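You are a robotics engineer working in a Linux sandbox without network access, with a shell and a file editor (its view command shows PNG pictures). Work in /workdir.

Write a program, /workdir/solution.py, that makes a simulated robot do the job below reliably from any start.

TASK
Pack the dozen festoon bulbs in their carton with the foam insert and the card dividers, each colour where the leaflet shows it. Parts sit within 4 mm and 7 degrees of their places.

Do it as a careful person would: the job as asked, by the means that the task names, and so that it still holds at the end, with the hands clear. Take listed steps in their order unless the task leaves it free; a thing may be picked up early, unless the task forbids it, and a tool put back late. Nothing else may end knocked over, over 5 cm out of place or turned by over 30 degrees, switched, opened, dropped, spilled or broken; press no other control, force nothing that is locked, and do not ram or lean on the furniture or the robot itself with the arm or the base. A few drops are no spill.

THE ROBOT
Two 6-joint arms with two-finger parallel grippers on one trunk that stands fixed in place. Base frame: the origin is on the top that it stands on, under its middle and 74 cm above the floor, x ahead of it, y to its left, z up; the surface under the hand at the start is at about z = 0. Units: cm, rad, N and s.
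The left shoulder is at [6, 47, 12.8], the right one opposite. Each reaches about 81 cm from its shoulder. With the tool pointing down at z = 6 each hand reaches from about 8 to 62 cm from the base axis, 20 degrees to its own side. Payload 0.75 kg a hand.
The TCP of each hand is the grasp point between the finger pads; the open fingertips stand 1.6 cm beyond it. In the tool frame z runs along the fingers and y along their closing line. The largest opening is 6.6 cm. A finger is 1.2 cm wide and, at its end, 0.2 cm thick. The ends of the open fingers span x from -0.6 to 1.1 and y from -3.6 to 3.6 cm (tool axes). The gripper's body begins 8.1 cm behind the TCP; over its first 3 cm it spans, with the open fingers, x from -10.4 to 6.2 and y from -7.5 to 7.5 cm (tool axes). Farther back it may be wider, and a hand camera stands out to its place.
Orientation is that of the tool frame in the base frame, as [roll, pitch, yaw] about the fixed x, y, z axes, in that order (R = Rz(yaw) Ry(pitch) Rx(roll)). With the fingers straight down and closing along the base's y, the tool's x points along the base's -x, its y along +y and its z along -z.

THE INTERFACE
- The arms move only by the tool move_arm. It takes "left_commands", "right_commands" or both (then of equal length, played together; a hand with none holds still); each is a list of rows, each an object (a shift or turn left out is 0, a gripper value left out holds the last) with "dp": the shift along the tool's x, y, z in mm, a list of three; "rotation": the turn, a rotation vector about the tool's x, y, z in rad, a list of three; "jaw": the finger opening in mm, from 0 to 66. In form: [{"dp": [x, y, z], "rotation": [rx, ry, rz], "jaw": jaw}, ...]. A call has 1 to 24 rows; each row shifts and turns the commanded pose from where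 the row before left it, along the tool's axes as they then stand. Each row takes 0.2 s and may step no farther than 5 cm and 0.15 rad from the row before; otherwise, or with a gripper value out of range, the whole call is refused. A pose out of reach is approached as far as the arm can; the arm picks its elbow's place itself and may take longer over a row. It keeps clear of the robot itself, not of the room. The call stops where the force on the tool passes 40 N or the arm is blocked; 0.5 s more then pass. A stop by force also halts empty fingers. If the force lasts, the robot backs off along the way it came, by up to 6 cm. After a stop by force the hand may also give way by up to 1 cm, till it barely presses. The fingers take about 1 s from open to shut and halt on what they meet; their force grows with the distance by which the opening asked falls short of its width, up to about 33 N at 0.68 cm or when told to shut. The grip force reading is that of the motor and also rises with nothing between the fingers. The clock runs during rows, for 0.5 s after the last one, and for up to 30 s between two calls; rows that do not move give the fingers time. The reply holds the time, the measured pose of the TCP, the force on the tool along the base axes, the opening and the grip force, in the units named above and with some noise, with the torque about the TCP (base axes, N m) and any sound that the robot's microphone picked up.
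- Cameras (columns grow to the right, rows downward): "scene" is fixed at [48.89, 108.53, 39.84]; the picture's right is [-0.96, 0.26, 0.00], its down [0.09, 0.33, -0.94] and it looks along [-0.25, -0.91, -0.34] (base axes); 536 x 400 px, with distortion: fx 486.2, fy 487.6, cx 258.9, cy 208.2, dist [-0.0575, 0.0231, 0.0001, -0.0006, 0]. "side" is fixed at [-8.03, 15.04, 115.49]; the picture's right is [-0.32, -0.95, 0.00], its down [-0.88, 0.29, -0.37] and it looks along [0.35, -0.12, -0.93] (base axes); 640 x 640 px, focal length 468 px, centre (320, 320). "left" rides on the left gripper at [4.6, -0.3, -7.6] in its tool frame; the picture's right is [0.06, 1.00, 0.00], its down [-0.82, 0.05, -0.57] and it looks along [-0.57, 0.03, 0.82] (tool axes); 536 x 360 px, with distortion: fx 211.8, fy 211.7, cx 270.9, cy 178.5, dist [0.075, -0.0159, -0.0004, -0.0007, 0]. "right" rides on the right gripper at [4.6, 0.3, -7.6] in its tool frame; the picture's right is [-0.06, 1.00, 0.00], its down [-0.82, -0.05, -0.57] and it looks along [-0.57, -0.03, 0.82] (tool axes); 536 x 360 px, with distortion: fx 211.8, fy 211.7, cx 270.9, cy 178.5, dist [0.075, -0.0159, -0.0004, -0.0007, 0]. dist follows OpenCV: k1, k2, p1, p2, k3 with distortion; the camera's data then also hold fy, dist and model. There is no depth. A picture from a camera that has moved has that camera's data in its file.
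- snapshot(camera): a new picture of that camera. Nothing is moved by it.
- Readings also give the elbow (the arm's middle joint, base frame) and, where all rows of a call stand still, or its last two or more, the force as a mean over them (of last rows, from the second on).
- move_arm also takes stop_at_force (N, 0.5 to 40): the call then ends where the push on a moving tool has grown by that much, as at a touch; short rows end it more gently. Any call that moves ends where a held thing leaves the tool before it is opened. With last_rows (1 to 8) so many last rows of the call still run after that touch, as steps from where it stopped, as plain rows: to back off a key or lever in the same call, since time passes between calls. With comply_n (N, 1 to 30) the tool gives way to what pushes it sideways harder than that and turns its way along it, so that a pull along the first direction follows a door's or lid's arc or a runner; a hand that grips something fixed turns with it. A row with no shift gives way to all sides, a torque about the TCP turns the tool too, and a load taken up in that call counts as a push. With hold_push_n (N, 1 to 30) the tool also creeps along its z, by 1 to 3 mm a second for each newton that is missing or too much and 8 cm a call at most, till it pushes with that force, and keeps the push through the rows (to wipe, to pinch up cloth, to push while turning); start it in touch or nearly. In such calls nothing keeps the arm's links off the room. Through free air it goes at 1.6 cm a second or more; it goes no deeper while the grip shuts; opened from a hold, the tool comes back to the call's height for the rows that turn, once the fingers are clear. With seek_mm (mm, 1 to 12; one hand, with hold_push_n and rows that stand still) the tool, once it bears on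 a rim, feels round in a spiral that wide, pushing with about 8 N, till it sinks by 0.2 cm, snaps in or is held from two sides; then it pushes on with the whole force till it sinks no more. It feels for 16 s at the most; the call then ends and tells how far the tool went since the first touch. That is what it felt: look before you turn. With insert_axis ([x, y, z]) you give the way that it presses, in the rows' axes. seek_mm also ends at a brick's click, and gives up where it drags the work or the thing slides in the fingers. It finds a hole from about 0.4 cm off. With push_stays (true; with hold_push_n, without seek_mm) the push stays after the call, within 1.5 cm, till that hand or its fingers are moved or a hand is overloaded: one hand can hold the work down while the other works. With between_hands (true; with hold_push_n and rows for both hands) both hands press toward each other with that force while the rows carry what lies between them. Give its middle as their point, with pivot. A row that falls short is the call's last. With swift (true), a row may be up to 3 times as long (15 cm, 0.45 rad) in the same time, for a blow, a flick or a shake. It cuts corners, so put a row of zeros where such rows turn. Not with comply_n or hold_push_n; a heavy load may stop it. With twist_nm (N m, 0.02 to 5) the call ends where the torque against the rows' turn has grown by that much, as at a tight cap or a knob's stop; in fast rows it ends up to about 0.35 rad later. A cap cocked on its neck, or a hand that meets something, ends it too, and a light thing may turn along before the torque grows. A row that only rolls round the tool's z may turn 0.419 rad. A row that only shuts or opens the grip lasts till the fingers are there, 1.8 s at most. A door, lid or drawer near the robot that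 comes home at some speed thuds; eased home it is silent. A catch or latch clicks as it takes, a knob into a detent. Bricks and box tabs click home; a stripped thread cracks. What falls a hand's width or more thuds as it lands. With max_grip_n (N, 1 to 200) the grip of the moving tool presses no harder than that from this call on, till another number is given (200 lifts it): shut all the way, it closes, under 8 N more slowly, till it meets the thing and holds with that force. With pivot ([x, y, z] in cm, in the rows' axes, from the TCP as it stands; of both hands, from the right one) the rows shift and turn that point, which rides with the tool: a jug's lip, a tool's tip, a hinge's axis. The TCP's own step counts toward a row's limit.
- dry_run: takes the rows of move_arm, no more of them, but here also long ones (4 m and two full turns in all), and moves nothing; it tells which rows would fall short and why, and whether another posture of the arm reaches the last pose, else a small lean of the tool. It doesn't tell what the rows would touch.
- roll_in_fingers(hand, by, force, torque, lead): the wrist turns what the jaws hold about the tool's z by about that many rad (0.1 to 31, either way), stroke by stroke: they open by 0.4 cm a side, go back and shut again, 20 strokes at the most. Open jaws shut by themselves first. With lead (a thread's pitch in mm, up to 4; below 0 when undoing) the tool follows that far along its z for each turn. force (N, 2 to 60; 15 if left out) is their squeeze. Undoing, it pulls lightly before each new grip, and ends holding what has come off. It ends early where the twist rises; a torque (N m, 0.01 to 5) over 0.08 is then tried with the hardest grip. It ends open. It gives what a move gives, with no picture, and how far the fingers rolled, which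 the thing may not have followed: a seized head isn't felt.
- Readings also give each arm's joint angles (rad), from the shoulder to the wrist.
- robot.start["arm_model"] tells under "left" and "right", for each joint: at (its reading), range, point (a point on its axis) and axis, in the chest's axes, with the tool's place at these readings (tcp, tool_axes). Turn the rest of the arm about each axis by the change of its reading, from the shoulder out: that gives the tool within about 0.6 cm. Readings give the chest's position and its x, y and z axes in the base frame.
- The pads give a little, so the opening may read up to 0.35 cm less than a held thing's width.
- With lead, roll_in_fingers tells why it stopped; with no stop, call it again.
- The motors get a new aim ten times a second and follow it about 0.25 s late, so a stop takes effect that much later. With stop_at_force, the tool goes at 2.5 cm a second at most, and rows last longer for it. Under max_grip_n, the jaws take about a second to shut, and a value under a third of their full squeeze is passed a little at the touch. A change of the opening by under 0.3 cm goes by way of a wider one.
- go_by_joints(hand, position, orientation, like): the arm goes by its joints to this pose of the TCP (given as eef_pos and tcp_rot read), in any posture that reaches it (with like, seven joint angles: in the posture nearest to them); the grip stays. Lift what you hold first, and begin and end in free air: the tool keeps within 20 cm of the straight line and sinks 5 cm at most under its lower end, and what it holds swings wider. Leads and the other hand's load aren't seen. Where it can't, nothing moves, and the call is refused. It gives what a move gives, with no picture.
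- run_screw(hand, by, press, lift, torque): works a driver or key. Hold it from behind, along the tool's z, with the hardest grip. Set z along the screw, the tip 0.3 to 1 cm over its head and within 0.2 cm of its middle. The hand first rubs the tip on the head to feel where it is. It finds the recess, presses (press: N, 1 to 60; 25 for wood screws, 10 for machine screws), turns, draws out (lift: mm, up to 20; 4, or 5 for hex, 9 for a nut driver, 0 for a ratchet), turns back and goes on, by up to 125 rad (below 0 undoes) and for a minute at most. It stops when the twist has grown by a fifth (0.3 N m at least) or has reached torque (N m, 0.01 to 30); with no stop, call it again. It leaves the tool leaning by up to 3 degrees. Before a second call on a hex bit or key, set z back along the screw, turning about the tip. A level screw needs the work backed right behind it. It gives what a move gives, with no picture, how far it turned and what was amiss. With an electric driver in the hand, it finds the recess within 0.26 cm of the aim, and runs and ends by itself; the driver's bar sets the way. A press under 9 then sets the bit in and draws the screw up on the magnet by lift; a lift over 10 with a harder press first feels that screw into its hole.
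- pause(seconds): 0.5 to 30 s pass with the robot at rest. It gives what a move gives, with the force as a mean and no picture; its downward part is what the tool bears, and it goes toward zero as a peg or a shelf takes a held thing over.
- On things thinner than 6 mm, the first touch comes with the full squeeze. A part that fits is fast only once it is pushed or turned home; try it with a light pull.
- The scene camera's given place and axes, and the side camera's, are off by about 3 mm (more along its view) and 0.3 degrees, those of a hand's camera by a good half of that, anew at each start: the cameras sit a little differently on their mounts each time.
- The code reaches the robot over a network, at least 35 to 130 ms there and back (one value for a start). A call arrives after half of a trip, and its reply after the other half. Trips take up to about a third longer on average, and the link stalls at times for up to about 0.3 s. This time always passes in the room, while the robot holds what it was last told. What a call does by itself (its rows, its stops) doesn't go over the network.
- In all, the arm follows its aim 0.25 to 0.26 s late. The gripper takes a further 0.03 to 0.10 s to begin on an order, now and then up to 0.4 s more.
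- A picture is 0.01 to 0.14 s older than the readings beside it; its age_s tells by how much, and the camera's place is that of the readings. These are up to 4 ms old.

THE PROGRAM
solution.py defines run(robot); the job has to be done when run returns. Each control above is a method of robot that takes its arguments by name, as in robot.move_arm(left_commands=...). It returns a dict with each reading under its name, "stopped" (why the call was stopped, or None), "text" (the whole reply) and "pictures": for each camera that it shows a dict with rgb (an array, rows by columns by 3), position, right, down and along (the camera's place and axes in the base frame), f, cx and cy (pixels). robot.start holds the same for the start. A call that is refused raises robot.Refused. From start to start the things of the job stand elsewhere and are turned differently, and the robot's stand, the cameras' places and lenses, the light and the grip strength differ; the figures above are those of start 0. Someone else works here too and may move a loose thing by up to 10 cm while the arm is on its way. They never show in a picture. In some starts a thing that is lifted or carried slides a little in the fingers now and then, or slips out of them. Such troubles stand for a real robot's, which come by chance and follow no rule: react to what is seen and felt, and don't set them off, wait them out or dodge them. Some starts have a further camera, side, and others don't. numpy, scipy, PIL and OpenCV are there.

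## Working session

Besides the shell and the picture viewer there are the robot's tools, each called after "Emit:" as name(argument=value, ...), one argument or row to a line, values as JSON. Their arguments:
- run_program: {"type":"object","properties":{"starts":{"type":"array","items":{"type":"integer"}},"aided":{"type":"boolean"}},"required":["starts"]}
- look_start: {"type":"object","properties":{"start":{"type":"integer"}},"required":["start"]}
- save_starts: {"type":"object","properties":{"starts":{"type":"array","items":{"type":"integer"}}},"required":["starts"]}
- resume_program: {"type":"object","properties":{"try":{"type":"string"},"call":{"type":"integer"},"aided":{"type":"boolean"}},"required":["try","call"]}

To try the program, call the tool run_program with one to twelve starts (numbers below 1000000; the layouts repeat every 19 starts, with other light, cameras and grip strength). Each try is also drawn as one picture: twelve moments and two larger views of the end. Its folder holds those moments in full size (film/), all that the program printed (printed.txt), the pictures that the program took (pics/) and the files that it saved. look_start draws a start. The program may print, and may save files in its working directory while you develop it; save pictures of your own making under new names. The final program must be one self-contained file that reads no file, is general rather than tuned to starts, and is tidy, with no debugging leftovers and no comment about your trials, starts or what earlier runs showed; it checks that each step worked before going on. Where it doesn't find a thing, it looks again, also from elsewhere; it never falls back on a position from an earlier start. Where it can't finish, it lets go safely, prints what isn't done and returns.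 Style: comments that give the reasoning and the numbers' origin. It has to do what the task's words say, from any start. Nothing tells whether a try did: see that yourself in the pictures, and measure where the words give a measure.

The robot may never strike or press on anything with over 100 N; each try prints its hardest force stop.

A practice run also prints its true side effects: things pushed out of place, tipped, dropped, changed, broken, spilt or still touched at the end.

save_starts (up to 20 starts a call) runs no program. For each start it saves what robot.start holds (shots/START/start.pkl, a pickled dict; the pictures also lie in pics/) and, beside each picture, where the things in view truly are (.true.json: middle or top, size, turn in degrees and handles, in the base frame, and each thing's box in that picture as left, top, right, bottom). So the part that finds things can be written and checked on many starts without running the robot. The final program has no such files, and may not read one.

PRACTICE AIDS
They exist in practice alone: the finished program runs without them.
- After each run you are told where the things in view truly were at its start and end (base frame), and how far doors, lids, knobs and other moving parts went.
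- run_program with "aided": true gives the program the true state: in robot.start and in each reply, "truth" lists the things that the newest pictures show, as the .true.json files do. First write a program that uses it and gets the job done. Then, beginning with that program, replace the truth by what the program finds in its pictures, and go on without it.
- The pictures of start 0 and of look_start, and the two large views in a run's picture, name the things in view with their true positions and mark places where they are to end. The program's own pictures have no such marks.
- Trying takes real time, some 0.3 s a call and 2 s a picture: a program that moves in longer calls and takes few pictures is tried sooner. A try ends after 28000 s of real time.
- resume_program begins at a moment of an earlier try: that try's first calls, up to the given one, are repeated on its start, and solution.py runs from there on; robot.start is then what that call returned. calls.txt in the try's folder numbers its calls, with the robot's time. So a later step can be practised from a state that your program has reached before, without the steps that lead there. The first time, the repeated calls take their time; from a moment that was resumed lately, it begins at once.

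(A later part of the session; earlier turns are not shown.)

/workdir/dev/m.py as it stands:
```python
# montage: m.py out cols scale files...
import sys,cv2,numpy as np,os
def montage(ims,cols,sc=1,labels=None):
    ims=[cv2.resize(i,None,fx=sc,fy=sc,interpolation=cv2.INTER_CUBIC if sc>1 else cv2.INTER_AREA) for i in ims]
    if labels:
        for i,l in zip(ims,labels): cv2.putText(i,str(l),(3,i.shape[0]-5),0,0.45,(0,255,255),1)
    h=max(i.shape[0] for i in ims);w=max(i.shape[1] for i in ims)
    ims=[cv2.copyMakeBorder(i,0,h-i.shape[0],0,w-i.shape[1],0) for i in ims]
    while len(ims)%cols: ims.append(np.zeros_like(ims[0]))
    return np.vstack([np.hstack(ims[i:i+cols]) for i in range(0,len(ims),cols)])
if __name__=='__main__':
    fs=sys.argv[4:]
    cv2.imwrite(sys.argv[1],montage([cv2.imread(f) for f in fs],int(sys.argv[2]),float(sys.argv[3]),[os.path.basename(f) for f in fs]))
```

```bash
cd /workdir; wc -l src/*.py; cat src/20_edges.py
```

```text
    14 src/00_head.py
    51 src/10_geometry.py
   298 src/20_edges.py
    36 src/25_globes.py
   201 src/30_parts.py
   333 src/40_arm.py
   303 src/50_scene.py
    72 src/55_ways.py
   201 src/60_hands.py
   451 src/70_job.py
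  1960 total


# ---------------------------------------------------------------------------
# Edge models and how they are laid on a picture
# ---------------------------------------------------------------------------

# How an edge looks from its inner side: coloured glass, brown card, brighter than what
# lies beyond it (foam, paper, the tray round its holes), darker (the fingers), or either (metal).
COLOURS = ("red", "yellow", "green", "blue")
CARD, BRIGHT, DARK, METAL = 4, 5, 6, 7


class Shape:
    """Points along a thing's edges, and the boxes and balls with which it hides others."""

    def __init__(self):
        # A row: point, normals of the two faces that meet there, look, length it stands for.
        self.edges = np.zeros((0, 11))
        self.boxes, self.balls = [], []
        self.feet = []  # the points that go in first
        self.thickness = 0  # between the pads

    def seen_from(self, eye):
        """A round thing's edges depend on where it is seen from."""
        return self

    def as_cover(self):
        cover = Shape()
        cover.boxes, cover.balls = self.boxes, self.balls
        return cover

    def add(self, points, face, other, look, length):
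        rows = np.zeros((len(points), 11))
        rows[:, :3], rows[:, 3:6], rows[:, 6:9] = points, face, other
        rows[:, 9], rows[:, 10] = look, length
        self.edges = np.vstack([self.edges, rows])

    def line(self, a, b, face, other, look):
        a, b = np.array(a, float), np.array(b, float)
        count = int(norm(b - a) / 0.2) + 1
        steps = (np.arange(count)[:, None] + 0.5) / count
        self.add(a + steps * (b - a), face, other, look, norm(b - a) / count)

    def rectangle(self, low, high, z, look, hole=False):
        for axis in (0, 1):
            for side, sign in ((low, -1), (high, 1)):
                a, b = np.array([*low[:2], z], float), np.array([*high[:2], z], float)
                a[axis] = b[axis] = side[axis]
                self.line(a, b, Z, np.eye(3)[axis] * (-sign if hole else sign), look)

    def hole(self, centre, radius):
        turn = np.arange(40) * np.pi / 20
        out = np.c_[np.cos(turn), np.sin(turn), 0 * turn]
        self.add(centre + radius * out, Z, -out, BRIGHT, np.pi / 20 * radius)

    def box(self, low, high):
        # Shrunk a little, so that a box does not hide its own near edges.
        self.boxes.append((np.array(low) + 0.03, np.array(high) - 0.03))

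    def skin(self):
        """Centres and radii of balls that stand for it while it is carried."""
        points = np.r_[self.edges[::6, :3], self.feet]
        return np.vstack([np.c_[points, 0 * points[:, 0]], *(np.r_[ball] for ball in self.balls)])

    def distance(self, points):
        """From each point (in this shape's frame) to the nearest box or ball; below 0 inside."""
        nearest = np.full(len(points), 99.0)
        for low, high in self.boxes:
            out = np.maximum(low - points, points - high)
            nearest = np.minimum(nearest, norm(np.maximum(out, 0), axis=1) + np.minimum(out.max(1), 0))
        if self.balls:
            centres, radii = zip(*self.balls)
            nearest = np.minimum(nearest, (cdist(points, centres) - radii).min(1))
        return nearest

    def hides(self, eye, points):
        """Which of the points (all in this shape's frame) it hides from the eye."""
        rays = points - eye + 1e-9
        hidden = np.zeros(len(points), bool)
        if self.boxes:
            ways = (np.array(self.boxes)[:, :, None] - eye) / rays
            enter, leave = ways.min(1).max(2), ways.max(1).min(2)
            hidden |= ((enter < leave) & (enter < 1) & (leave > 0)).any(0)
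        if self.balls:
            centres, radii = (np.array(part) for part in zip(*self.balls))
            share = np.clip(rays @ (centres - eye).T / (rays * rays).sum(1, keepdims=True), 0, 1)
            hidden |= (norm(eye + share[..., None] * rays[:, None] - centres, axis=2) < radii).any(1)
        return hidden


class View:
    """A picture with its lens."""

    def __init__(self, picture, cast=1):
        self.rgb = cv2.GaussianBlur(np.float32(picture["rgb"] / cast), (0, 0), 0.6)
        self.slopes = [cv2.Sobel(self.rgb, cv2.CV_32F, 1 - k, k) / 8 for k in (0, 1)]
        self.focal = np.array([picture["f"], picture.get("fy", picture["f"])])
        self.centre = np.array([picture["cx"], picture["cy"]]) - 0.5  # to pixel indices
        self.dist = np.array(picture.get("dist", np.zeros(5)), float)
        axes = np.array([picture[k] for k in ("right", "down", "along")], float).T
        self.told = frame(picture["position"], Rotation.from_matrix(axes).as_matrix())
        self.camera = None
        self.free = np.ones(self.rgb.shape[:2], np.uint8)  # 0 where the own fingers are
        height, width = self.free.shape
        corners = self.rays(np.array([[0, 0], [width, 0], [0, height], [width, height]]))
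        self.widest = 1.1 * (1 / corners[:, 2] ** 2 - 1).max()

    def project(self, points):
        """Pixels of points given in the camera's frame."""
        depth = np.maximum(points[..., 2], 0.05)
        x, y = points[..., 0] / depth, points[..., 1] / depth
        k1, k2, p1, p2, k3 = self.dist
        r2 = x * x + y * y
        near = np.minimum(r2, self.widest)  # the polynomial folds back outside the picture
        gain, skew = 1 + near * (k1 + near * (k2 + near * k3)), near / np.maximum(r2, 1e-9)
        u = x * gain + skew * (2 * p1 * x * y + p2 * (r2 + 2 * x * x))
        v = y * gain + skew * (p1 * (r2 + 2 * y * y) + 2 * p2 * x * y)
        return np.stack([u, v], -1) * self.focal + self.centre

    def rays(self, pixels):
        flat = ((np.asarray(pixels, float) - self.centre) / self.focal).reshape(-1, 1, 2)
        flat = cv2.undistortPoints(flat, np.eye(3), self.dist).reshape(-1, 2)
        return unit(np.c_[flat, np.ones(len(flat))])

    def inside(self, pixels, margin=3):
        size = np.array(self.free.shape[::-1])
        return ((pixels > margin) & (pixels < size - 1 - margin)).all(-1)

    def shows(self, pixels):
        return self.inside(pixels) & (sample(self.free, pixels) > 0)


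def sample(image, pixels):
    """The image at these pixels, which may come in an array of any shape."""
    flat = np.clip(pixels, -9, 9999).astype(np.float32).reshape(-1, 2)
    padded = np.zeros((len(flat) // 1024 + 1, 1024, 2), np.float32)  # remap limits the width
    padded.reshape(-1, 2)[:len(flat)] = flat
    values = cv2.remap(image, padded, None, cv2.INTER_LINEAR, borderMode=cv2.BORDER_REPLICATE)
    return values.reshape(-1, *image.shape[2:])[:len(flat)].reshape(*pixels.shape[:-1], *image.shape[2:])


def ramp(value, zero, one):
    return np.clip((value - zero) / (one - zero), 0, 1)


def colour_cast(rgb):
    """A camera's cast, from the brightest of its greys: paper, foam or table."""
    pixels = rgb.reshape(-1, 3).astype(float)
    greys = pixels[(np.ptp(pixels, axis=1) <= 0.25 * pixels.max(1)) & (pixels.max(1) < 250)]
    white = greys[greys.min(1) >= np.percentile(greys.min(1), 92)].mean(0)
    return np.clip(white / white.mean(), 0.88, 1.12)


def cardness(rgb):
    """0 to 1: how much a colour is that of the card, whose red : green : blue is about 1 : 0.75 : 0.45."""
    red = rgb[..., 0] + 4
    green, blue = (rgb[..., 1] + 4) / red, (rgb[..., 2] + 4) / red
    return ramp(blue, 0.8, 0.68) * ramp(blue, 0.15, 0.25) * ramp(green, 0.45, 0.55) * ramp(green, 1.0, 0.92)


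def glassness(rgb):
    """0 to 1 for each of the four COLOURS. Yellow has narrow bounds since the card's hue comes up
    to 39 degrees, and blue needs more saturation than the 0.3 of the walls."""
    hsv = cv2.cvtColor(np.float32(rgb).reshape(-1, 1, 3) + 4, cv2.COLOR_RGB2HSV).reshape(rgb.shape)
    off = abs((hsv[..., :1] - [2, 52, 132, 222] + 180) % 360 - 180)
    return (ramp(off / [18, 11.5, 35, 16], 1, 0.75) * ramp(hsv[..., 1:2] - [0.3, 0.45, 0.25, 0.33], 0, 0.12)
            * ramp(hsv[..., 2:], 12, 20))


def visible_edges(view, shapes, poses, index, spacing):
    """The edge points of one shape that the camera sees, some `spacing` pixels apart.

    Gives the points (shape's frame), their pixels, the outward normals in the picture, their
    look, and whether each lies on an outline. `poses` are in the camera's frame.
    """
    edges, pose = shapes[index].edges, poses[index]
    points = apply(pose, edges[:, :3])
    face, other = edges[:, 3:6] @ pose[:3, :3].T, edges[:, 6:9] @ pose[:3, :3].T
    look = edges[:, 9]
    face_on, other_on = (face * unit(points)).sum(1) < -0.03, (other * unit(points)).sum(1) < -0.03
    pixels = view.project(points)
    along = (view.project(points + 0.01 * np.cross(face, other)) - pixels) / 0.01
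    outward = view.project(points + 0.01 * np.where(face_on[:, None], other, face)) - pixels
    normals = unit(along[:, ::-1] * [1, -1])
    normals *= np.sign((normals * outward).sum(1))[:, None]
    keep = (face_on | (other_on & (look == CARD))) & (points[:, 2] > 1) & view.inside(pixels)
    keep &= view.shows(pixels) | (look == DARK)
    run = np.cumsum(np.where(keep, norm(along, axis=1) * edges[:, 10], 0)) // spacing
    keep = np.flatnonzero(keep & (np.diff(run, prepend=0) > 0))
    for shape, place in zip(shapes, poses):
        back = inv(place)
        keep = keep[~shape.hides(back[:3, 3], apply(back, points[keep]))]
    return edges[keep, :3], pixels[keep], normals[keep], look[keep], (face_on != other_on)[keep]


def edge_candidates(view, pixels, normals, look, outline, reach):
    """Steps in colour across each expected edge: their offsets, and how well each suits its look."""
    offsets = np.arange(-reach - 2, reach + 3)
    line = pixels[:, None] + offsets[:, None] * normals[:, None]
    across = normals[:, None, ::-1] * [1, -1]
    rgb, gx, gy = (sum(sample(image, line + k * across) for k in (-1.5, 0, 1.5)) / 3
                   for image in (view.rgb, *view.slopes))
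    nx, ny = normals[:, 0, None, None], normals[:, 1, None, None]
    slope = gx * nx + gy * ny
    size, askew = norm(slope, axis=2), norm(gx * ny - gy * nx, axis=2)[:, 2:-2]
    before, step, after = size[:, 1:-3], size[:, 2:-2], size[:, 3:-1]
    peak = (step > before) & (step >= after) & view.inside(line[:, 2:-2], 2)
    peak &= view.shows(line[:, 2:-2]) | (look == DARK)[:, None]
    where = offsets[2:-2] + 0.5 * (after - before) / np.maximum(2 * step - before - after, 1e-6) * peak
    inner, outer, falls = rgb[:, :-4], rgb[:, 4:], slope[:, 2:-2].sum(2) < 0
    contrast = step / (rgb[:, 2:-2].mean(2) + 25)
    card_in, card_out = cardness(inner), cardness(outer)
    # Card against card shows mainly by its cut edge, which mostly catches more light than the sides.
    on_card = card_in * np.maximum(outline[:, None] * (1 - card_out), card_out * np.where(falls, 0.7, 0.4))
    # A near globe's rim mirrors the grey room, so its colour is also looked for farther inside.
    glass, deeper = ((glassness(colours) * (look[:, None, None] == range(4))).sum(2)
                     for colours in (rgb, sample(view.rgb, line[:, :-4] - 3 * normals[:, None])))
    on_glass = (np.maximum(glass[:, :-4], 0.6 * deeper) - glass[:, 4:]).clip(0)
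    on_grey = (1 - 0.7 * card_in) * np.where((look == METAL)[:, None], 0.6, falls == (look == BRIGHT)[:, None])
    suits = np.where((look == CARD)[:, None], on_card * ramp(contrast, 0.012, 0.05),
                     np.where((look < CARD)[:, None], on_glass, on_grey) * ramp(contrast, 0.02, 0.12))
    suits = suits * peak * ramp(askew / (step + 1e-6), 0.7, 0.3)
    best = np.argsort(-suits, axis=1)[:, :2 + reach // 8]
    return np.take_along_axis(where, best, 1), np.take_along_axis(suits, best, 1)


def settle(slopes, where, suits, starts, widths):
    """Expectation-maximisation of edge offsets = slopes @ z, with z ~ N(0, 1) beforehand.

    Many starts are followed at once while the width within which a step counts as the edge
    shrinks; the worse half is dropped at each width. Gives the best z, its information matrix
    and how well each edge point was met.
    """
    z, size = starts, slopes.shape[1]
    outer = (slopes[:, :, None] * slopes[:, None, :]).reshape(len(slopes), -1)
    for width in widths:
        for _ in range(3):
            miss = where - (z @ slopes.T)[:, :, None]
            weight = suits * np.exp(-0.5 * (miss / width) ** 2)
            met = weight.max(2)
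            weight /= weight.sum(2, keepdims=True) + 0.15  # 0.15: the edge may be hidden
            # Neighbouring points err alike, so each counts for a half.
            weight *= 0.5 / width ** 2
            info = (weight.sum(2) @ outer).reshape(-1, size, size) + np.eye(size)
            z = np.linalg.solve(info, ((weight * where).sum(2) @ slopes)[..., None])[..., 0]
        order = np.argsort((z * z).sum(1) - np.log(met + 0.15).sum(1))
        z = z[order[:max(len(z) // 2, 1)]]
    return z[0], info[order[0]], met[order[0]]


def align(sights, poses_at, mean, cov):
    """Correct a Gaussian estimate so that shapes' edges lie on those of some pictures.

    A sight is a view with its list of shapes; poses_at(state) gives, sight by sight, each shape's
    pose in the camera's frame. Returns the new mean and covariance and, for each sight and shape,
    how many of its edge points were met and how many were in view.
    """
    poses = poses_at(mean)
    tally = np.array([[[0, len(shape.edges) and len(visible_edges(view, shapes, poses[v], k, 5)[0])]
                       for k, shape in enumerate(shapes)] for v, (view, shapes) in enumerate(sights)])
    used = list(zip(*np.nonzero(tally[..., 1])))
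    if not used:
        return mean, cov, tally
    # Only the few directions of the state that move these shapes are searched.
    spread, axes = np.linalg.eigh(cov)
    root = axes[:, spread > 1e-12] * np.sqrt(spread[spread > 1e-12])
    moves = inv(poses) @ np.array([poses_at(mean + 1e-3 * column) for column in root.T])
    effect = np.concatenate([moves[:, v, k, (0, 1, 2, 2, 0, 1), (3, 3, 3, 1, 2, 0)].T for v, k in used]) * 1e3
    _, sizes, ways = np.linalg.svd(effect, full_matrices=False)
    basis = root @ ways[sizes > 1e-4].T
    z, info = np.zeros(basis.shape[1]), np.eye(basis.shape[1])
    for stage in range(3):
        state = mean + basis @ z
        poses = poses_at(state)
        nudged = np.array([poses_at(state + 1e-3 * column) for column in basis.T])
        edges = [visible_edges(*sights[v], poses[v], k, 5 if stage else 8) for v, k in used]
        slopes = []
        for (v, k), (points, pixels, normals, *_) in zip(used, edges):
            moved = sights[v][0].project(points @ nudged[:, v, k, :3, :3].transpose(0, 2, 1) + nudged[:, v, k, None, :3, 3])
            slopes.append(((moved - pixels) * normals).sum(2).T * 1e3)
        owner = np.concatenate([[n] * len(part) for n, part in enumerate(slopes)])
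        if len(owner) < 8:
            return mean, cov, tally
        if stage == 0:
            doubt = max(np.percentile(norm(part, axis=1), 80) for part in slopes if len(part))  # in pixels
            reach = int(np.clip(3 * doubt + 3, 6, 48))
            starts = np.random.default_rng(0).normal(size=(int(np.clip(25 * doubt, 32, 300)), len(z)))
            starts[0] = 0
            widths = np.geomspace(np.clip(doubt / 2, 1.5, 6), 1.2, 5)
        else:
            reach, starts, widths = 6, z[None], (2, 1.3, 0.9) if stage == 1 else (0.9, 0.7)
        found = [edge_candidates(sights[v][0], *part[1:], reach) for (v, _), part in zip(used, edges) if len(part[0])]
        where, suits = (np.concatenate(part) for part in zip(*found))
        slopes = np.concatenate(slopes)
        z, info, met = settle(slopes, where + (slopes @ z)[:, None], suits, starts, widths)
    for n, place in enumerate(used):  # a fit gains nothing by turning edges out of view
        tally[place] = (met[owner == n] > 0.12).sum(), max((owner == n).sum(), tally[place][1])
    return mean + basis @ z, cov - basis @ (np.eye(len(z)) - inv(info)) @ basis.T, tally
```

```bash
cd /workdir; cat src/50_scene.py; cat dev/lib1.py
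```

```text
# ---------------------------------------------------------------------------
# Finding and following things
# ---------------------------------------------------------------------------


FIXED = (0,) * 6
FOUND = 0.42  # a model in the right place meets half of its edges or more, one in a wrong place a third


def flat(shift, turn):
    """Doubts about a thing that lies on the table."""
    return [shift, shift, 0.02, 0.001, 0.001, turn]


def brown_cover(view):
    """A function of the camera's pose in the bench's frame: how much more brown than anything else
    the carton and the racked dividers would cover in the picture."""
    solid = Shape()
    solid.box(-CARTON_OUT + 2 * Z, CARTON_OUT + RIM * Z)
    for size, y in zip(CARDS, RACK_Y):
        solid.box([-size[0], y - size[1], 2], size + [0, y, RACK_FLOOR])
    pixels = np.mgrid[4:view.free.shape[1]:7, 4:view.free.shape[0]:7].reshape(2, -1).T
    pixels = pixels[view.shows(pixels)]
    ends, brown = 300 * view.rays(pixels), cardness(sample(view.rgb, pixels)) - 0.5
    return lambda camera: brown[solid.hides(camera[:3, 3], apply(camera, ends))].sum()


class Scene:
    def __init__(self, robot):
        self.robot, self.belief, self.things = robot, Belief(), []
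        self.left, self.right = self.arms = [Arm(robot, name, self.belief) for name in ("left", "right")]
        self.left.other, self.right.other = self.right, self.left
        self.cameras = {name: Thing(self.belief, name, None, None, View(picture).told, [0.3, 0.3, 0.6] + [0.006] * 3)
                        for name, picture in robot.start["pictures"].items() if name in ("scene", "side")}
        self.casts = {name: colour_cast(picture["rgb"]) for name, picture in robot.start["pictures"].items()}
        self.fixed = sorted(self.cameras, reverse=True)
        self.cameras.update(left=self.left.camera, right=self.right.camera)
        self.feet = self.add("robot", robot_base_shape([arm.shoulder for arm in self.arms]))
        self.bench = self.add("bench", furniture_shape())
        self.carton = self.add("carton", carton_shape(), self.bench)
        self.tray = self.add("tray", tray_shape(), self.bench, np.eye(4), flat(0.2, 0.008))
        self.rack = Thing(self.belief, "rack", None, self.bench, np.eye(4), flat(0.2, 0.008))
        self.cards = [self.add("long divider" if size is LONG else "short divider", card_shape(size),
                               self.rack, frame([0, y, RACK_FLOOR]), [0.1, 0.04, 0.02, 0.03, 0.001, 0.004])
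                      for size, y in zip(CARDS, RACK_Y)]
        self.leaflet = self.add("leaflet", leaflet_shape(), self.bench, frame([30, 0, 0]))
        self.foam = Thing(self.belief, "foam insert", foam_shape())

    def add(self, *description):
        self.things.append(Thing(self.belief, *description))
        return self.things[-1]

    def picture(self, name, taken=None):
        view = View((taken or self.robot.snapshot(camera=name))["pictures"][name], self.casts[name])
        view.camera = self.cameras[name]
        if view.camera.parent:
            view.camera.parent.fingers.shape.blot_out(view, inv(view.camera.pose()) @ view.camera.parent.pose())
        return view

    def fit(self, views, things):
        """Correct the belief by these things' edges. Gives, for each thing that is in view, the
        share of its edges that was met. One that does not count as FOUND is left out of the fit."""
        everything = self.things + [arm.fingers for arm in self.arms]
        things, shares = list(things), {}

        def shape_in(view, thing):
            if thing.parent is view.camera.parent and thing not in self.things or thing in things:
                # The own fingers tell how the camera sits on its hand.
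                return thing.shape.seen_from((inv(thing.pose()) @ view.camera.pose())[:3, 3])
            return thing.shape.as_cover()

        def poses_at(state):
            cameras = inv([view.camera.pose(state) for view in views])
            return cameras[:, None] @ np.array([thing.pose(state) for thing in everything])

        for view in views:  # lens and light shift the edges a little, and differently in each picture
            self.belief.doubt(view.camera.slot, [0.005] * 3 + [0.0003] * 3)
        while things:
            sights = [(view, [shape_in(view, thing) for thing in everything]) for view in views]
            mean, cov, tally = align(sights, poses_at, self.belief.mean, self.belief.cov)
            tally = {thing: tally[:, everything.index(thing)].sum(0) for thing in things}
            for thing, (thing.met, count) in tally.items():
                if count >= 8:
                    shares[thing] = thing.met / count
            things = [thing for thing, (met, count) in tally.items() if met >= FOUND * count]
            if len(things) == len(tally):
                self.belief.mean, self.belief.cov = mean, cov
                break
        return shares

    def best_of(self, trials):
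        """Run each trial from the same belief, and keep the outcome of the one that scores best.
        A later one has to be clearly better; none is run after a score of 0.8."""
        before, best = (self.belief.mean, self.belief.cov), (-1,)
        for trial in trials:
            self.belief.mean, self.belief.cov = (array.copy() for array in before)
            score = trial()
            if score > best[0] + 0.07:
                best = score, self.belief.mean, self.belief.cov
            if score > 0.8:
                break
        score, self.belief.mean, self.belief.cov = best
        return score

    def landmarks(self, *more):
        return [thing for thing in dict.fromkeys([self.carton, self.tray, self.foam, *self.cards, *more])
                if thing in self.things]

    def refit(self, views, part, doubts, about=np.eye(4)):
        """Fit a part that may have moved by any of the doubts, in the axes `about` of its own frame.
        Gives the share of its edges that was met."""
        moves = np.array([six_of(about @ small_move(step) @ inv(about)) for step in 1e-4 * np.eye(6)]).T / 1e-4
        shares = []

        def trial(sigmas):
            self.belief.cov[part.slot, part.slot] += (moves * sigmas) @ (moves * sigmas).T
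            shares.append(self.fit(views, self.landmarks(part)))
            return shares[-1].get(part, 0)

        before = self.belief.mean.copy(), self.belief.cov.copy()
        share = self.best_of(functools.partial(trial, sigmas) for sigmas in doubts)
        if len(views) > 1 and part is not self.carton and shares[0].get(self.carton, 1) < 0.55:
            # The carton is loose in its nest: a finger can push it, or lift it onto the nest's rim.
            self.belief.mean, self.belief.cov = before
            self.refit(views, self.carton, [FIXED, flat(0.4, 0.02), [0.5, 0.5, 0.6, 0.05, 0.05, 0.03]])
            share = self.best_of(functools.partial(trial, sigmas) for sigmas in doubts)
        return share

    def spot_bench(self, views):
        """Put the carton and the racked dividers where their outline covers the most brown."""
        covers = [(brown_cover(view), view.camera.pose()) for view in views]

        def cover(place):
            return sum(cover_from(inv(frame(place)) @ camera) for cover_from, camera in covers)

        best = max(itertools.product(range(18, 52, 3), range(-24, 25, 3), [0]), key=cover)
        best = max(best + np.mgrid[-2:3, -2:3, :1].reshape(3, -1).T, key=cover)
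        self.bench.put(None, frame(best), [1.5, 1.5, 0, 0, 0, 0.05])

    def spot_hand(self, view):
        """A hand can be turned by 10 degrees from how it is read, which is farther than edges are
        followed. So it is first turned until that outline covers the most brown in its picture."""
        arm, cover_from = view.camera.parent, brown_cover(view)
        back, best = inv(self.bench.pose()), arm.pose()
        for step in (0.08, 0.03, 0.015):
            poses = [best @ frame(axes=rot(step * turn)) for turn in np.mgrid[-2:3, -2:3, -2:3].reshape(3, -1).T]
            best = max(poses, key=lambda pose: cover_from(back @ pose @ arm.mount))
        self.belief.learn(lambda state: six_of(inv(best) @ arm.pose(state))[3:], 0.025)

    def spot_foam(self, views):
        """Put the foam where its top's edges match best in these pictures, laid flat on its plane."""
        cell = 0.25
        ground = np.mgrid[5:75:cell, 5:85:cell, FOAM[2]:FOAM[2] + 1][..., 0].transpose(1, 2, 0)
        slopes = 0
        for view in views:
            points = apply(inv(view.camera.pose()), ground)
            pixels = view.project(points)
            light = cv2.GaussianBlur(np.log(sample(view.rgb, pixels).min(2) + 30), (0, 0), 1)
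            slope = np.stack(np.gradient(light), -1) * (view.shows(pixels) & (points[..., 2] > 1))[..., None]
            slopes = slopes + np.float32(cv2.GaussianBlur(slope / (norm(slope, axis=2, keepdims=True) + 0.03), (0, 0), 1.2))
        edges = foam_shape().edges
        half, found = int(16 / cell), []
        for yaw in np.arange(60) * np.pi / 60:
            axes = rot(Z * yaw)
            pattern = np.zeros((2 * half + 1, 2 * half + 1, 2), np.float32)
            spots = np.int32(np.round(edges[:, :3] @ axes[:2].T / cell)) + half
            np.add.at(pattern, tuple(spots.T), -edges[:, 6:9] @ axes[:2].T / len(edges))
            match = cv2.matchTemplate(slopes, pattern, cv2.TM_CCORR)
            row, column = np.unravel_index(match.argmax(), match.shape)
            found.append((match.max(), frame(ground[row + half, column + half] * [1, 1, 0], axes)))
        if self.foam not in self.things:
            self.things.append(self.foam)
        self.foam.put(None, max(found, key=lambda pair: pair[0])[1], flat(0.8, 0.05))

    def spot_leaflet(self, views):
        """Put the leaflet where it is brightest inside its rim, compared with outside."""
        rim = self.leaflet.shape.edges[::10]
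        probes = np.array([rim[:, :3] + way * rim[:, 6:9] for way in (-0.8, 0.8, 2)])
        lean = rot(-Y * np.pi / 3)
        poses = self.bench.pose() @ np.array([frame([x, y, 0.5], rot(Z * yaw) @ lean) for x, y, yaw in itertools.product(
            range(12, 25), range(-14, 18), np.linspace(-0.2, 0.2, 9))])
        contrast = 0
        for view in views:
            seen = inv(view.camera.pose()) @ poses
            pixels = view.project(probes @ seen[:, None, :3, :3].swapaxes(2, 3) + seen[:, None, None, :3, 3])
            light = np.log(sample(view.rgb.min(2), pixels) + 20)
            step = np.tanh(4 * (light[:, 0] - light[:, 1:].max(1)))
            contrast = contrast + ((step - 0.2) * view.shows(pixels).all(1)).sum(1)
        self.leaflet.put(self.bench, poses[contrast.argmax()], [0.6] * 3 + [0.025] * 3)
        # The sheet is no precise part, so nothing else is corrected by it.
        kept = self.belief.mean.copy(), self.belief.cov.copy()
        share = self.fit(views, [self.leaflet]).get(self.leaflet, 0)
        found = inv(self.bench.pose()) @ self.leaflet.pose()
        self.belief.mean, self.belief.cov = kept
        self.leaflet.put(self.bench, self.bench.pose() @ found, FIXED)
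        paper = apply(self.leaflet.pose(), np.mgrid[2:28:0.7, -19:19:0.7, 0.1:1].reshape(3, -1).T)
        for view in views:  # its paper is the surest white
            seen = apply(inv(view.camera.pose()), paper[self.sees(view, paper, 0)])
            if share > FOUND and len(seen) > 200:
                cast = self.casts[view.camera.name]
                self.casts[view.camera.name] = colour_cast(cast * sample(view.rgb, view.project(seen)))

    def sees(self, view, points, size, camera=None, spare=()):
        """Which balls of this size round these points the camera sees, from its place or another."""
        camera = view.camera.pose() if camera is None else camera
        seen = apply(inv(camera), points)
        around = seen[:, None] + size * np.array([X, -X, Y, -Y])
        clear = view.shows(view.project(around)).all(1) & (seen[:, 2] > 3)
        for thing in self.things:
            if thing not in spare:
                back = inv(thing.pose())
                clear &= ~thing.shape.hides(apply(back, camera[:3, 3]), apply(back, points))
        return clear

    def colours_at(self, view, points):
        pixels = view.project(apply(inv(view.camera.pose()), points))
        return glassness(sample(view.rgb, pixels)) * view.shows(pixels)[..., None]

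    def read_chart(self, view):
        """The colours in the leaflet's view from above, far row first, or None."""
        dots = np.array([[row, column, 0] for row in (1, 0, -1) for column in (1.5, 0.5, -0.5, -1.5)]) * CHART_PITCH
        shifts = np.mgrid[-2:2.1:0.2, -2:2.1:0.2, :1].reshape(3, -1).T
        spots = CHART + shifts[:, None, None] + dots[:, None] + 0.45 * np.array([X, -X, Y, -Y])
        shown = self.colours_at(view, apply(self.leaflet.pose(), spots)).mean(2)
        shown = shown[shown.max(2).sum(1).argmax()]
        return shown.argmax(1).tolist() if shown.max(1).min() > 0.7 else None

    @property
    def bulbs(self):
        return [thing for thing in self.things if isinstance(thing.shape, BulbShape)]

    def loose_bulbs(self):
        return [bulb for bulb in self.bulbs if bulb.parent is self.bench]

    def in_carton(self, point):
        return (abs(apply(inv(self.carton.pose()), point)) < CARTON_OUT)[:2].all()

    def neck_match(self, view, bulb, ups):
        """For each direction of the bulb's axis: the area (cm2) of its neck that would then show beside
        the globe where the picture has its colour, less the area where it has not."""
        eye, centre = view.camera.pose()[:3, 3], bulb.pose()[:3, 3]
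        points = centre + np.mgrid[-4:4.1:0.2, -4:4.1:0.2, :1].reshape(3, -1).T @ turn_onto(Z, centre - eye).T
        points = points[self.sees(view, points, 0, spare=[bulb, self.bench])]
        for other in self.bulbs:  # one that stands behind it must not pass for its neck
            if other is not bulb and other.shape.colour == bulb.shape.colour:
                back = inv(other.pose())
                points = points[~other.shape.hides(apply(back, eye), apply(back, eye + 9 * (points - eye)))]
        rays = unit(points - eye)
        balls = centre - eye - np.reshape([1.6, 2.2], (2, 1, 1)) * ups
        neck = ((balls * balls).sum(2, keepdims=True) - (balls @ rays.T) ** 2 < 1.42 ** 2).any(0)
        neck &= norm(np.cross(centre - eye, rays), axis=1) > GLOBE
        return 0.2 ** 2 * neck @ (2 * self.colours_at(view, points)[:, bulb.shape.colour] - 1)

    def likeliest_axis(self, views, bulb, tilts=np.arange(0.15, 2, 0.15)):
        """The bulb's axis as these pictures show it, and by how much that suits them better than
        the believed one. Glints and shadows alone make up to 1.3 cm2."""
        ups = np.array([bulb.pose()[:3, 2]] + [rot(Z * yaw) @ rot(Y * tilt) @ Z for tilt in tilts for yaw in np.arange(72) * np.pi / 36])
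        match = sum(self.neck_match(view, bulb, ups) for view in views)
        gains, ups = match[1:] - match[0], ups[1:]
        alike = (gains > gains.max() - 0.3) & (ups @ ups[gains.argmax()] > 0.9)
        return unit(ups[alike].mean(0)), gains.max()

    def spot_bulbs(self, view):
        """Bring the list of loose bulbs up to date with a picture from a hand."""
        camera, bench, spotted = view.camera.pose(), self.bench.pose(), {}
        for bulb in self.loose_bulbs():
            probes = bulb.pose()[:3, 3] + np.r_[np.eye(3), -np.eye(3)]
            if (self.sees(view, probes, 0.5, spare=[bulb]).all()
                    and self.colours_at(view, probes)[:, bulb.shape.colour].mean() < 0.25):
                self.forget(bulb)
        for colour, ray, angle in find_globes(view):
            way = GLOBE / np.sin(angle)
            centre, ray = apply(camera, ray * way), camera[:3, :3] @ ray
            if way > 42 or not 0.5 < centre[2] < (11.5 if self.in_carton(centre) else 8) or apply(inv(bench), centre)[1] > 45:
                continue
            # The way to a globe is far less sure than its direction, above all if it is half hidden.
            offs = {bulb: bulb.pose()[:3, 3] - centre for bulb in self.bulbs if bulb.shape.colour == colour}
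            near = [bulb for bulb, off in offs.items()
                    if norm(off) < 4.4 or bulb.parent is not self.bench and norm(np.cross(off, ray)) < 2.5]
            bulb = min(near, key=lambda bulb: norm(offs[bulb]), default=None)
            if bulb is None:
                bulb = self.add(COLOURS[colour] + " bulb", BulbShape(colour), self.bench)
            elif bulb.parent is not self.bench or way > max(bulb.seen_from, 22) and norm(np.cross(offs[bulb], ray)) < 1:
                continue
            height = GLOBE if centre[2] < (GLOBE + STEM) / 2 else STEM + 0.1
            height = np.clip(height, centre[2] - way ** 2 / 800, centre[2] + way ** 2 / 800)
            bulb.seen_from = way
            spotted.setdefault(bulb, bulb.pose()[:3, :3])
            bulb.put(self.bench, frame(centre + ray * (height - centre[2]) / ray[2]), FIXED)
        for bulb, axes in spotted.items():
            centre = bulb.pose()[:3, 3]
            on_table = centre[2] < (GLOBE + STEM) / 2
            up, gain = self.likeliest_axis([view], bulb, *[[LYING]] * int(on_table))
            tilted = on_table or gain > 2 and bulb.seen_from < 25  # it may also lie on the tray, or lean in a cell
            # It keeps its turn about its own axis, so that a grip that is planned on it stays valid.
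            bulb.put(self.bench, frame(centre, turn_onto(axes[:, 2], up if tilted else Z) @ axes), FIXED)

    def forget(self, part):
        """It is no longer known where the part is."""
        part.put(None, np.eye(4), FIXED)
        self.things = [thing for thing in self.things if thing is not part]
import sys,time;sys.path.insert(0,'/workdir/dev')
from g import *
from m import montage
import glob as _g
open('/tmp/all.py','w').write(_s:=''.join(open(f).read() for f in sorted(_g.glob('/workdir/src/*.py'))));exec(compile(_s,'/tmp/all.py','exec'))
np.set_printoptions(precision=3,suppress=True,linewidth=170)
def draw(view,shapes,poses,sc=2):
    im=cv2.resize(view.rgb[:,:,::-1].clip(0,255).astype('u1'),None,fx=sc,fy=sc,interpolation=cv2.INTER_CUBIC)
    for k,s in enumerate(shapes):
        if not len(s.edges): continue
        P,px,n,look,ol=visible_edges(view,shapes,poses,k,5)
        if not len(P): continue
        w,su=edge_candidates(view,px,n,look,ol,6);m=(su*np.exp(-.5*(w/.7)**2)).max(1)
        for p,a in zip(px,m): cv2.circle(im,tuple((((p+.5)*sc-.5)*16).astype(int).tolist()),14,(0,255,0) if a>.12 else (255,0,255),-1,cv2.LINE_AA,4)
    cv2.drawContours(im,[(c*sc).astype('i4') for c in cv2.findContours(view.free,1,1)[0]],-1,(255,128,0),1)
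    return im
IMS=[]
_align=align
def align(sights,poses_at,mean,cov):
    r=_align(sights,poses_at,mean,cov)
    if DRAW:
        for (v,shp),p in zip(sights,poses_at(r[0])): IMS.append(draw(v,shp,p,DRAW))
    return r
DRAW=0
class Fake:
    class Refused(Exception): pass
    def __init__(s,i): s.start=start(i)
def sh(d): return ' '.join(f'{t.name[:2]}{v:.2f}' for t,v in d.items())
exec(open('/workdir/dev/state.py').read())
def at(run,n):
    """the job just before the fit at call n of a run, and the views taken for it"""
    d=glob.glob(f'/workdir/runs/{run}')[0];R=Fake(0);R.start=pickle.load(open(d+'/start.pkl','rb'));J=Job(R);load_state(J,open(f'{d}/st{n}.z','rb').read());V=[]
    rec=pickle.load(open(d+'/rec.pkl','rb'));fs=sorted((f for f in glob.glob(d+'/pics/*.png') if '/000_' not in f),key=lambda f:int(f.split('/')[-1].split('_')[0]))
    pics=dict(zip([k+1 for k,r in enumerate(rec) if r[0]=='snapshot'],fs))
    while n in pics:
        name=pics[n].split('_')[-1][:-4];V.insert(0,J.picture(name,{'pictures':{name:loadpic(pics[n])}}));n-=1
    return J,V
```

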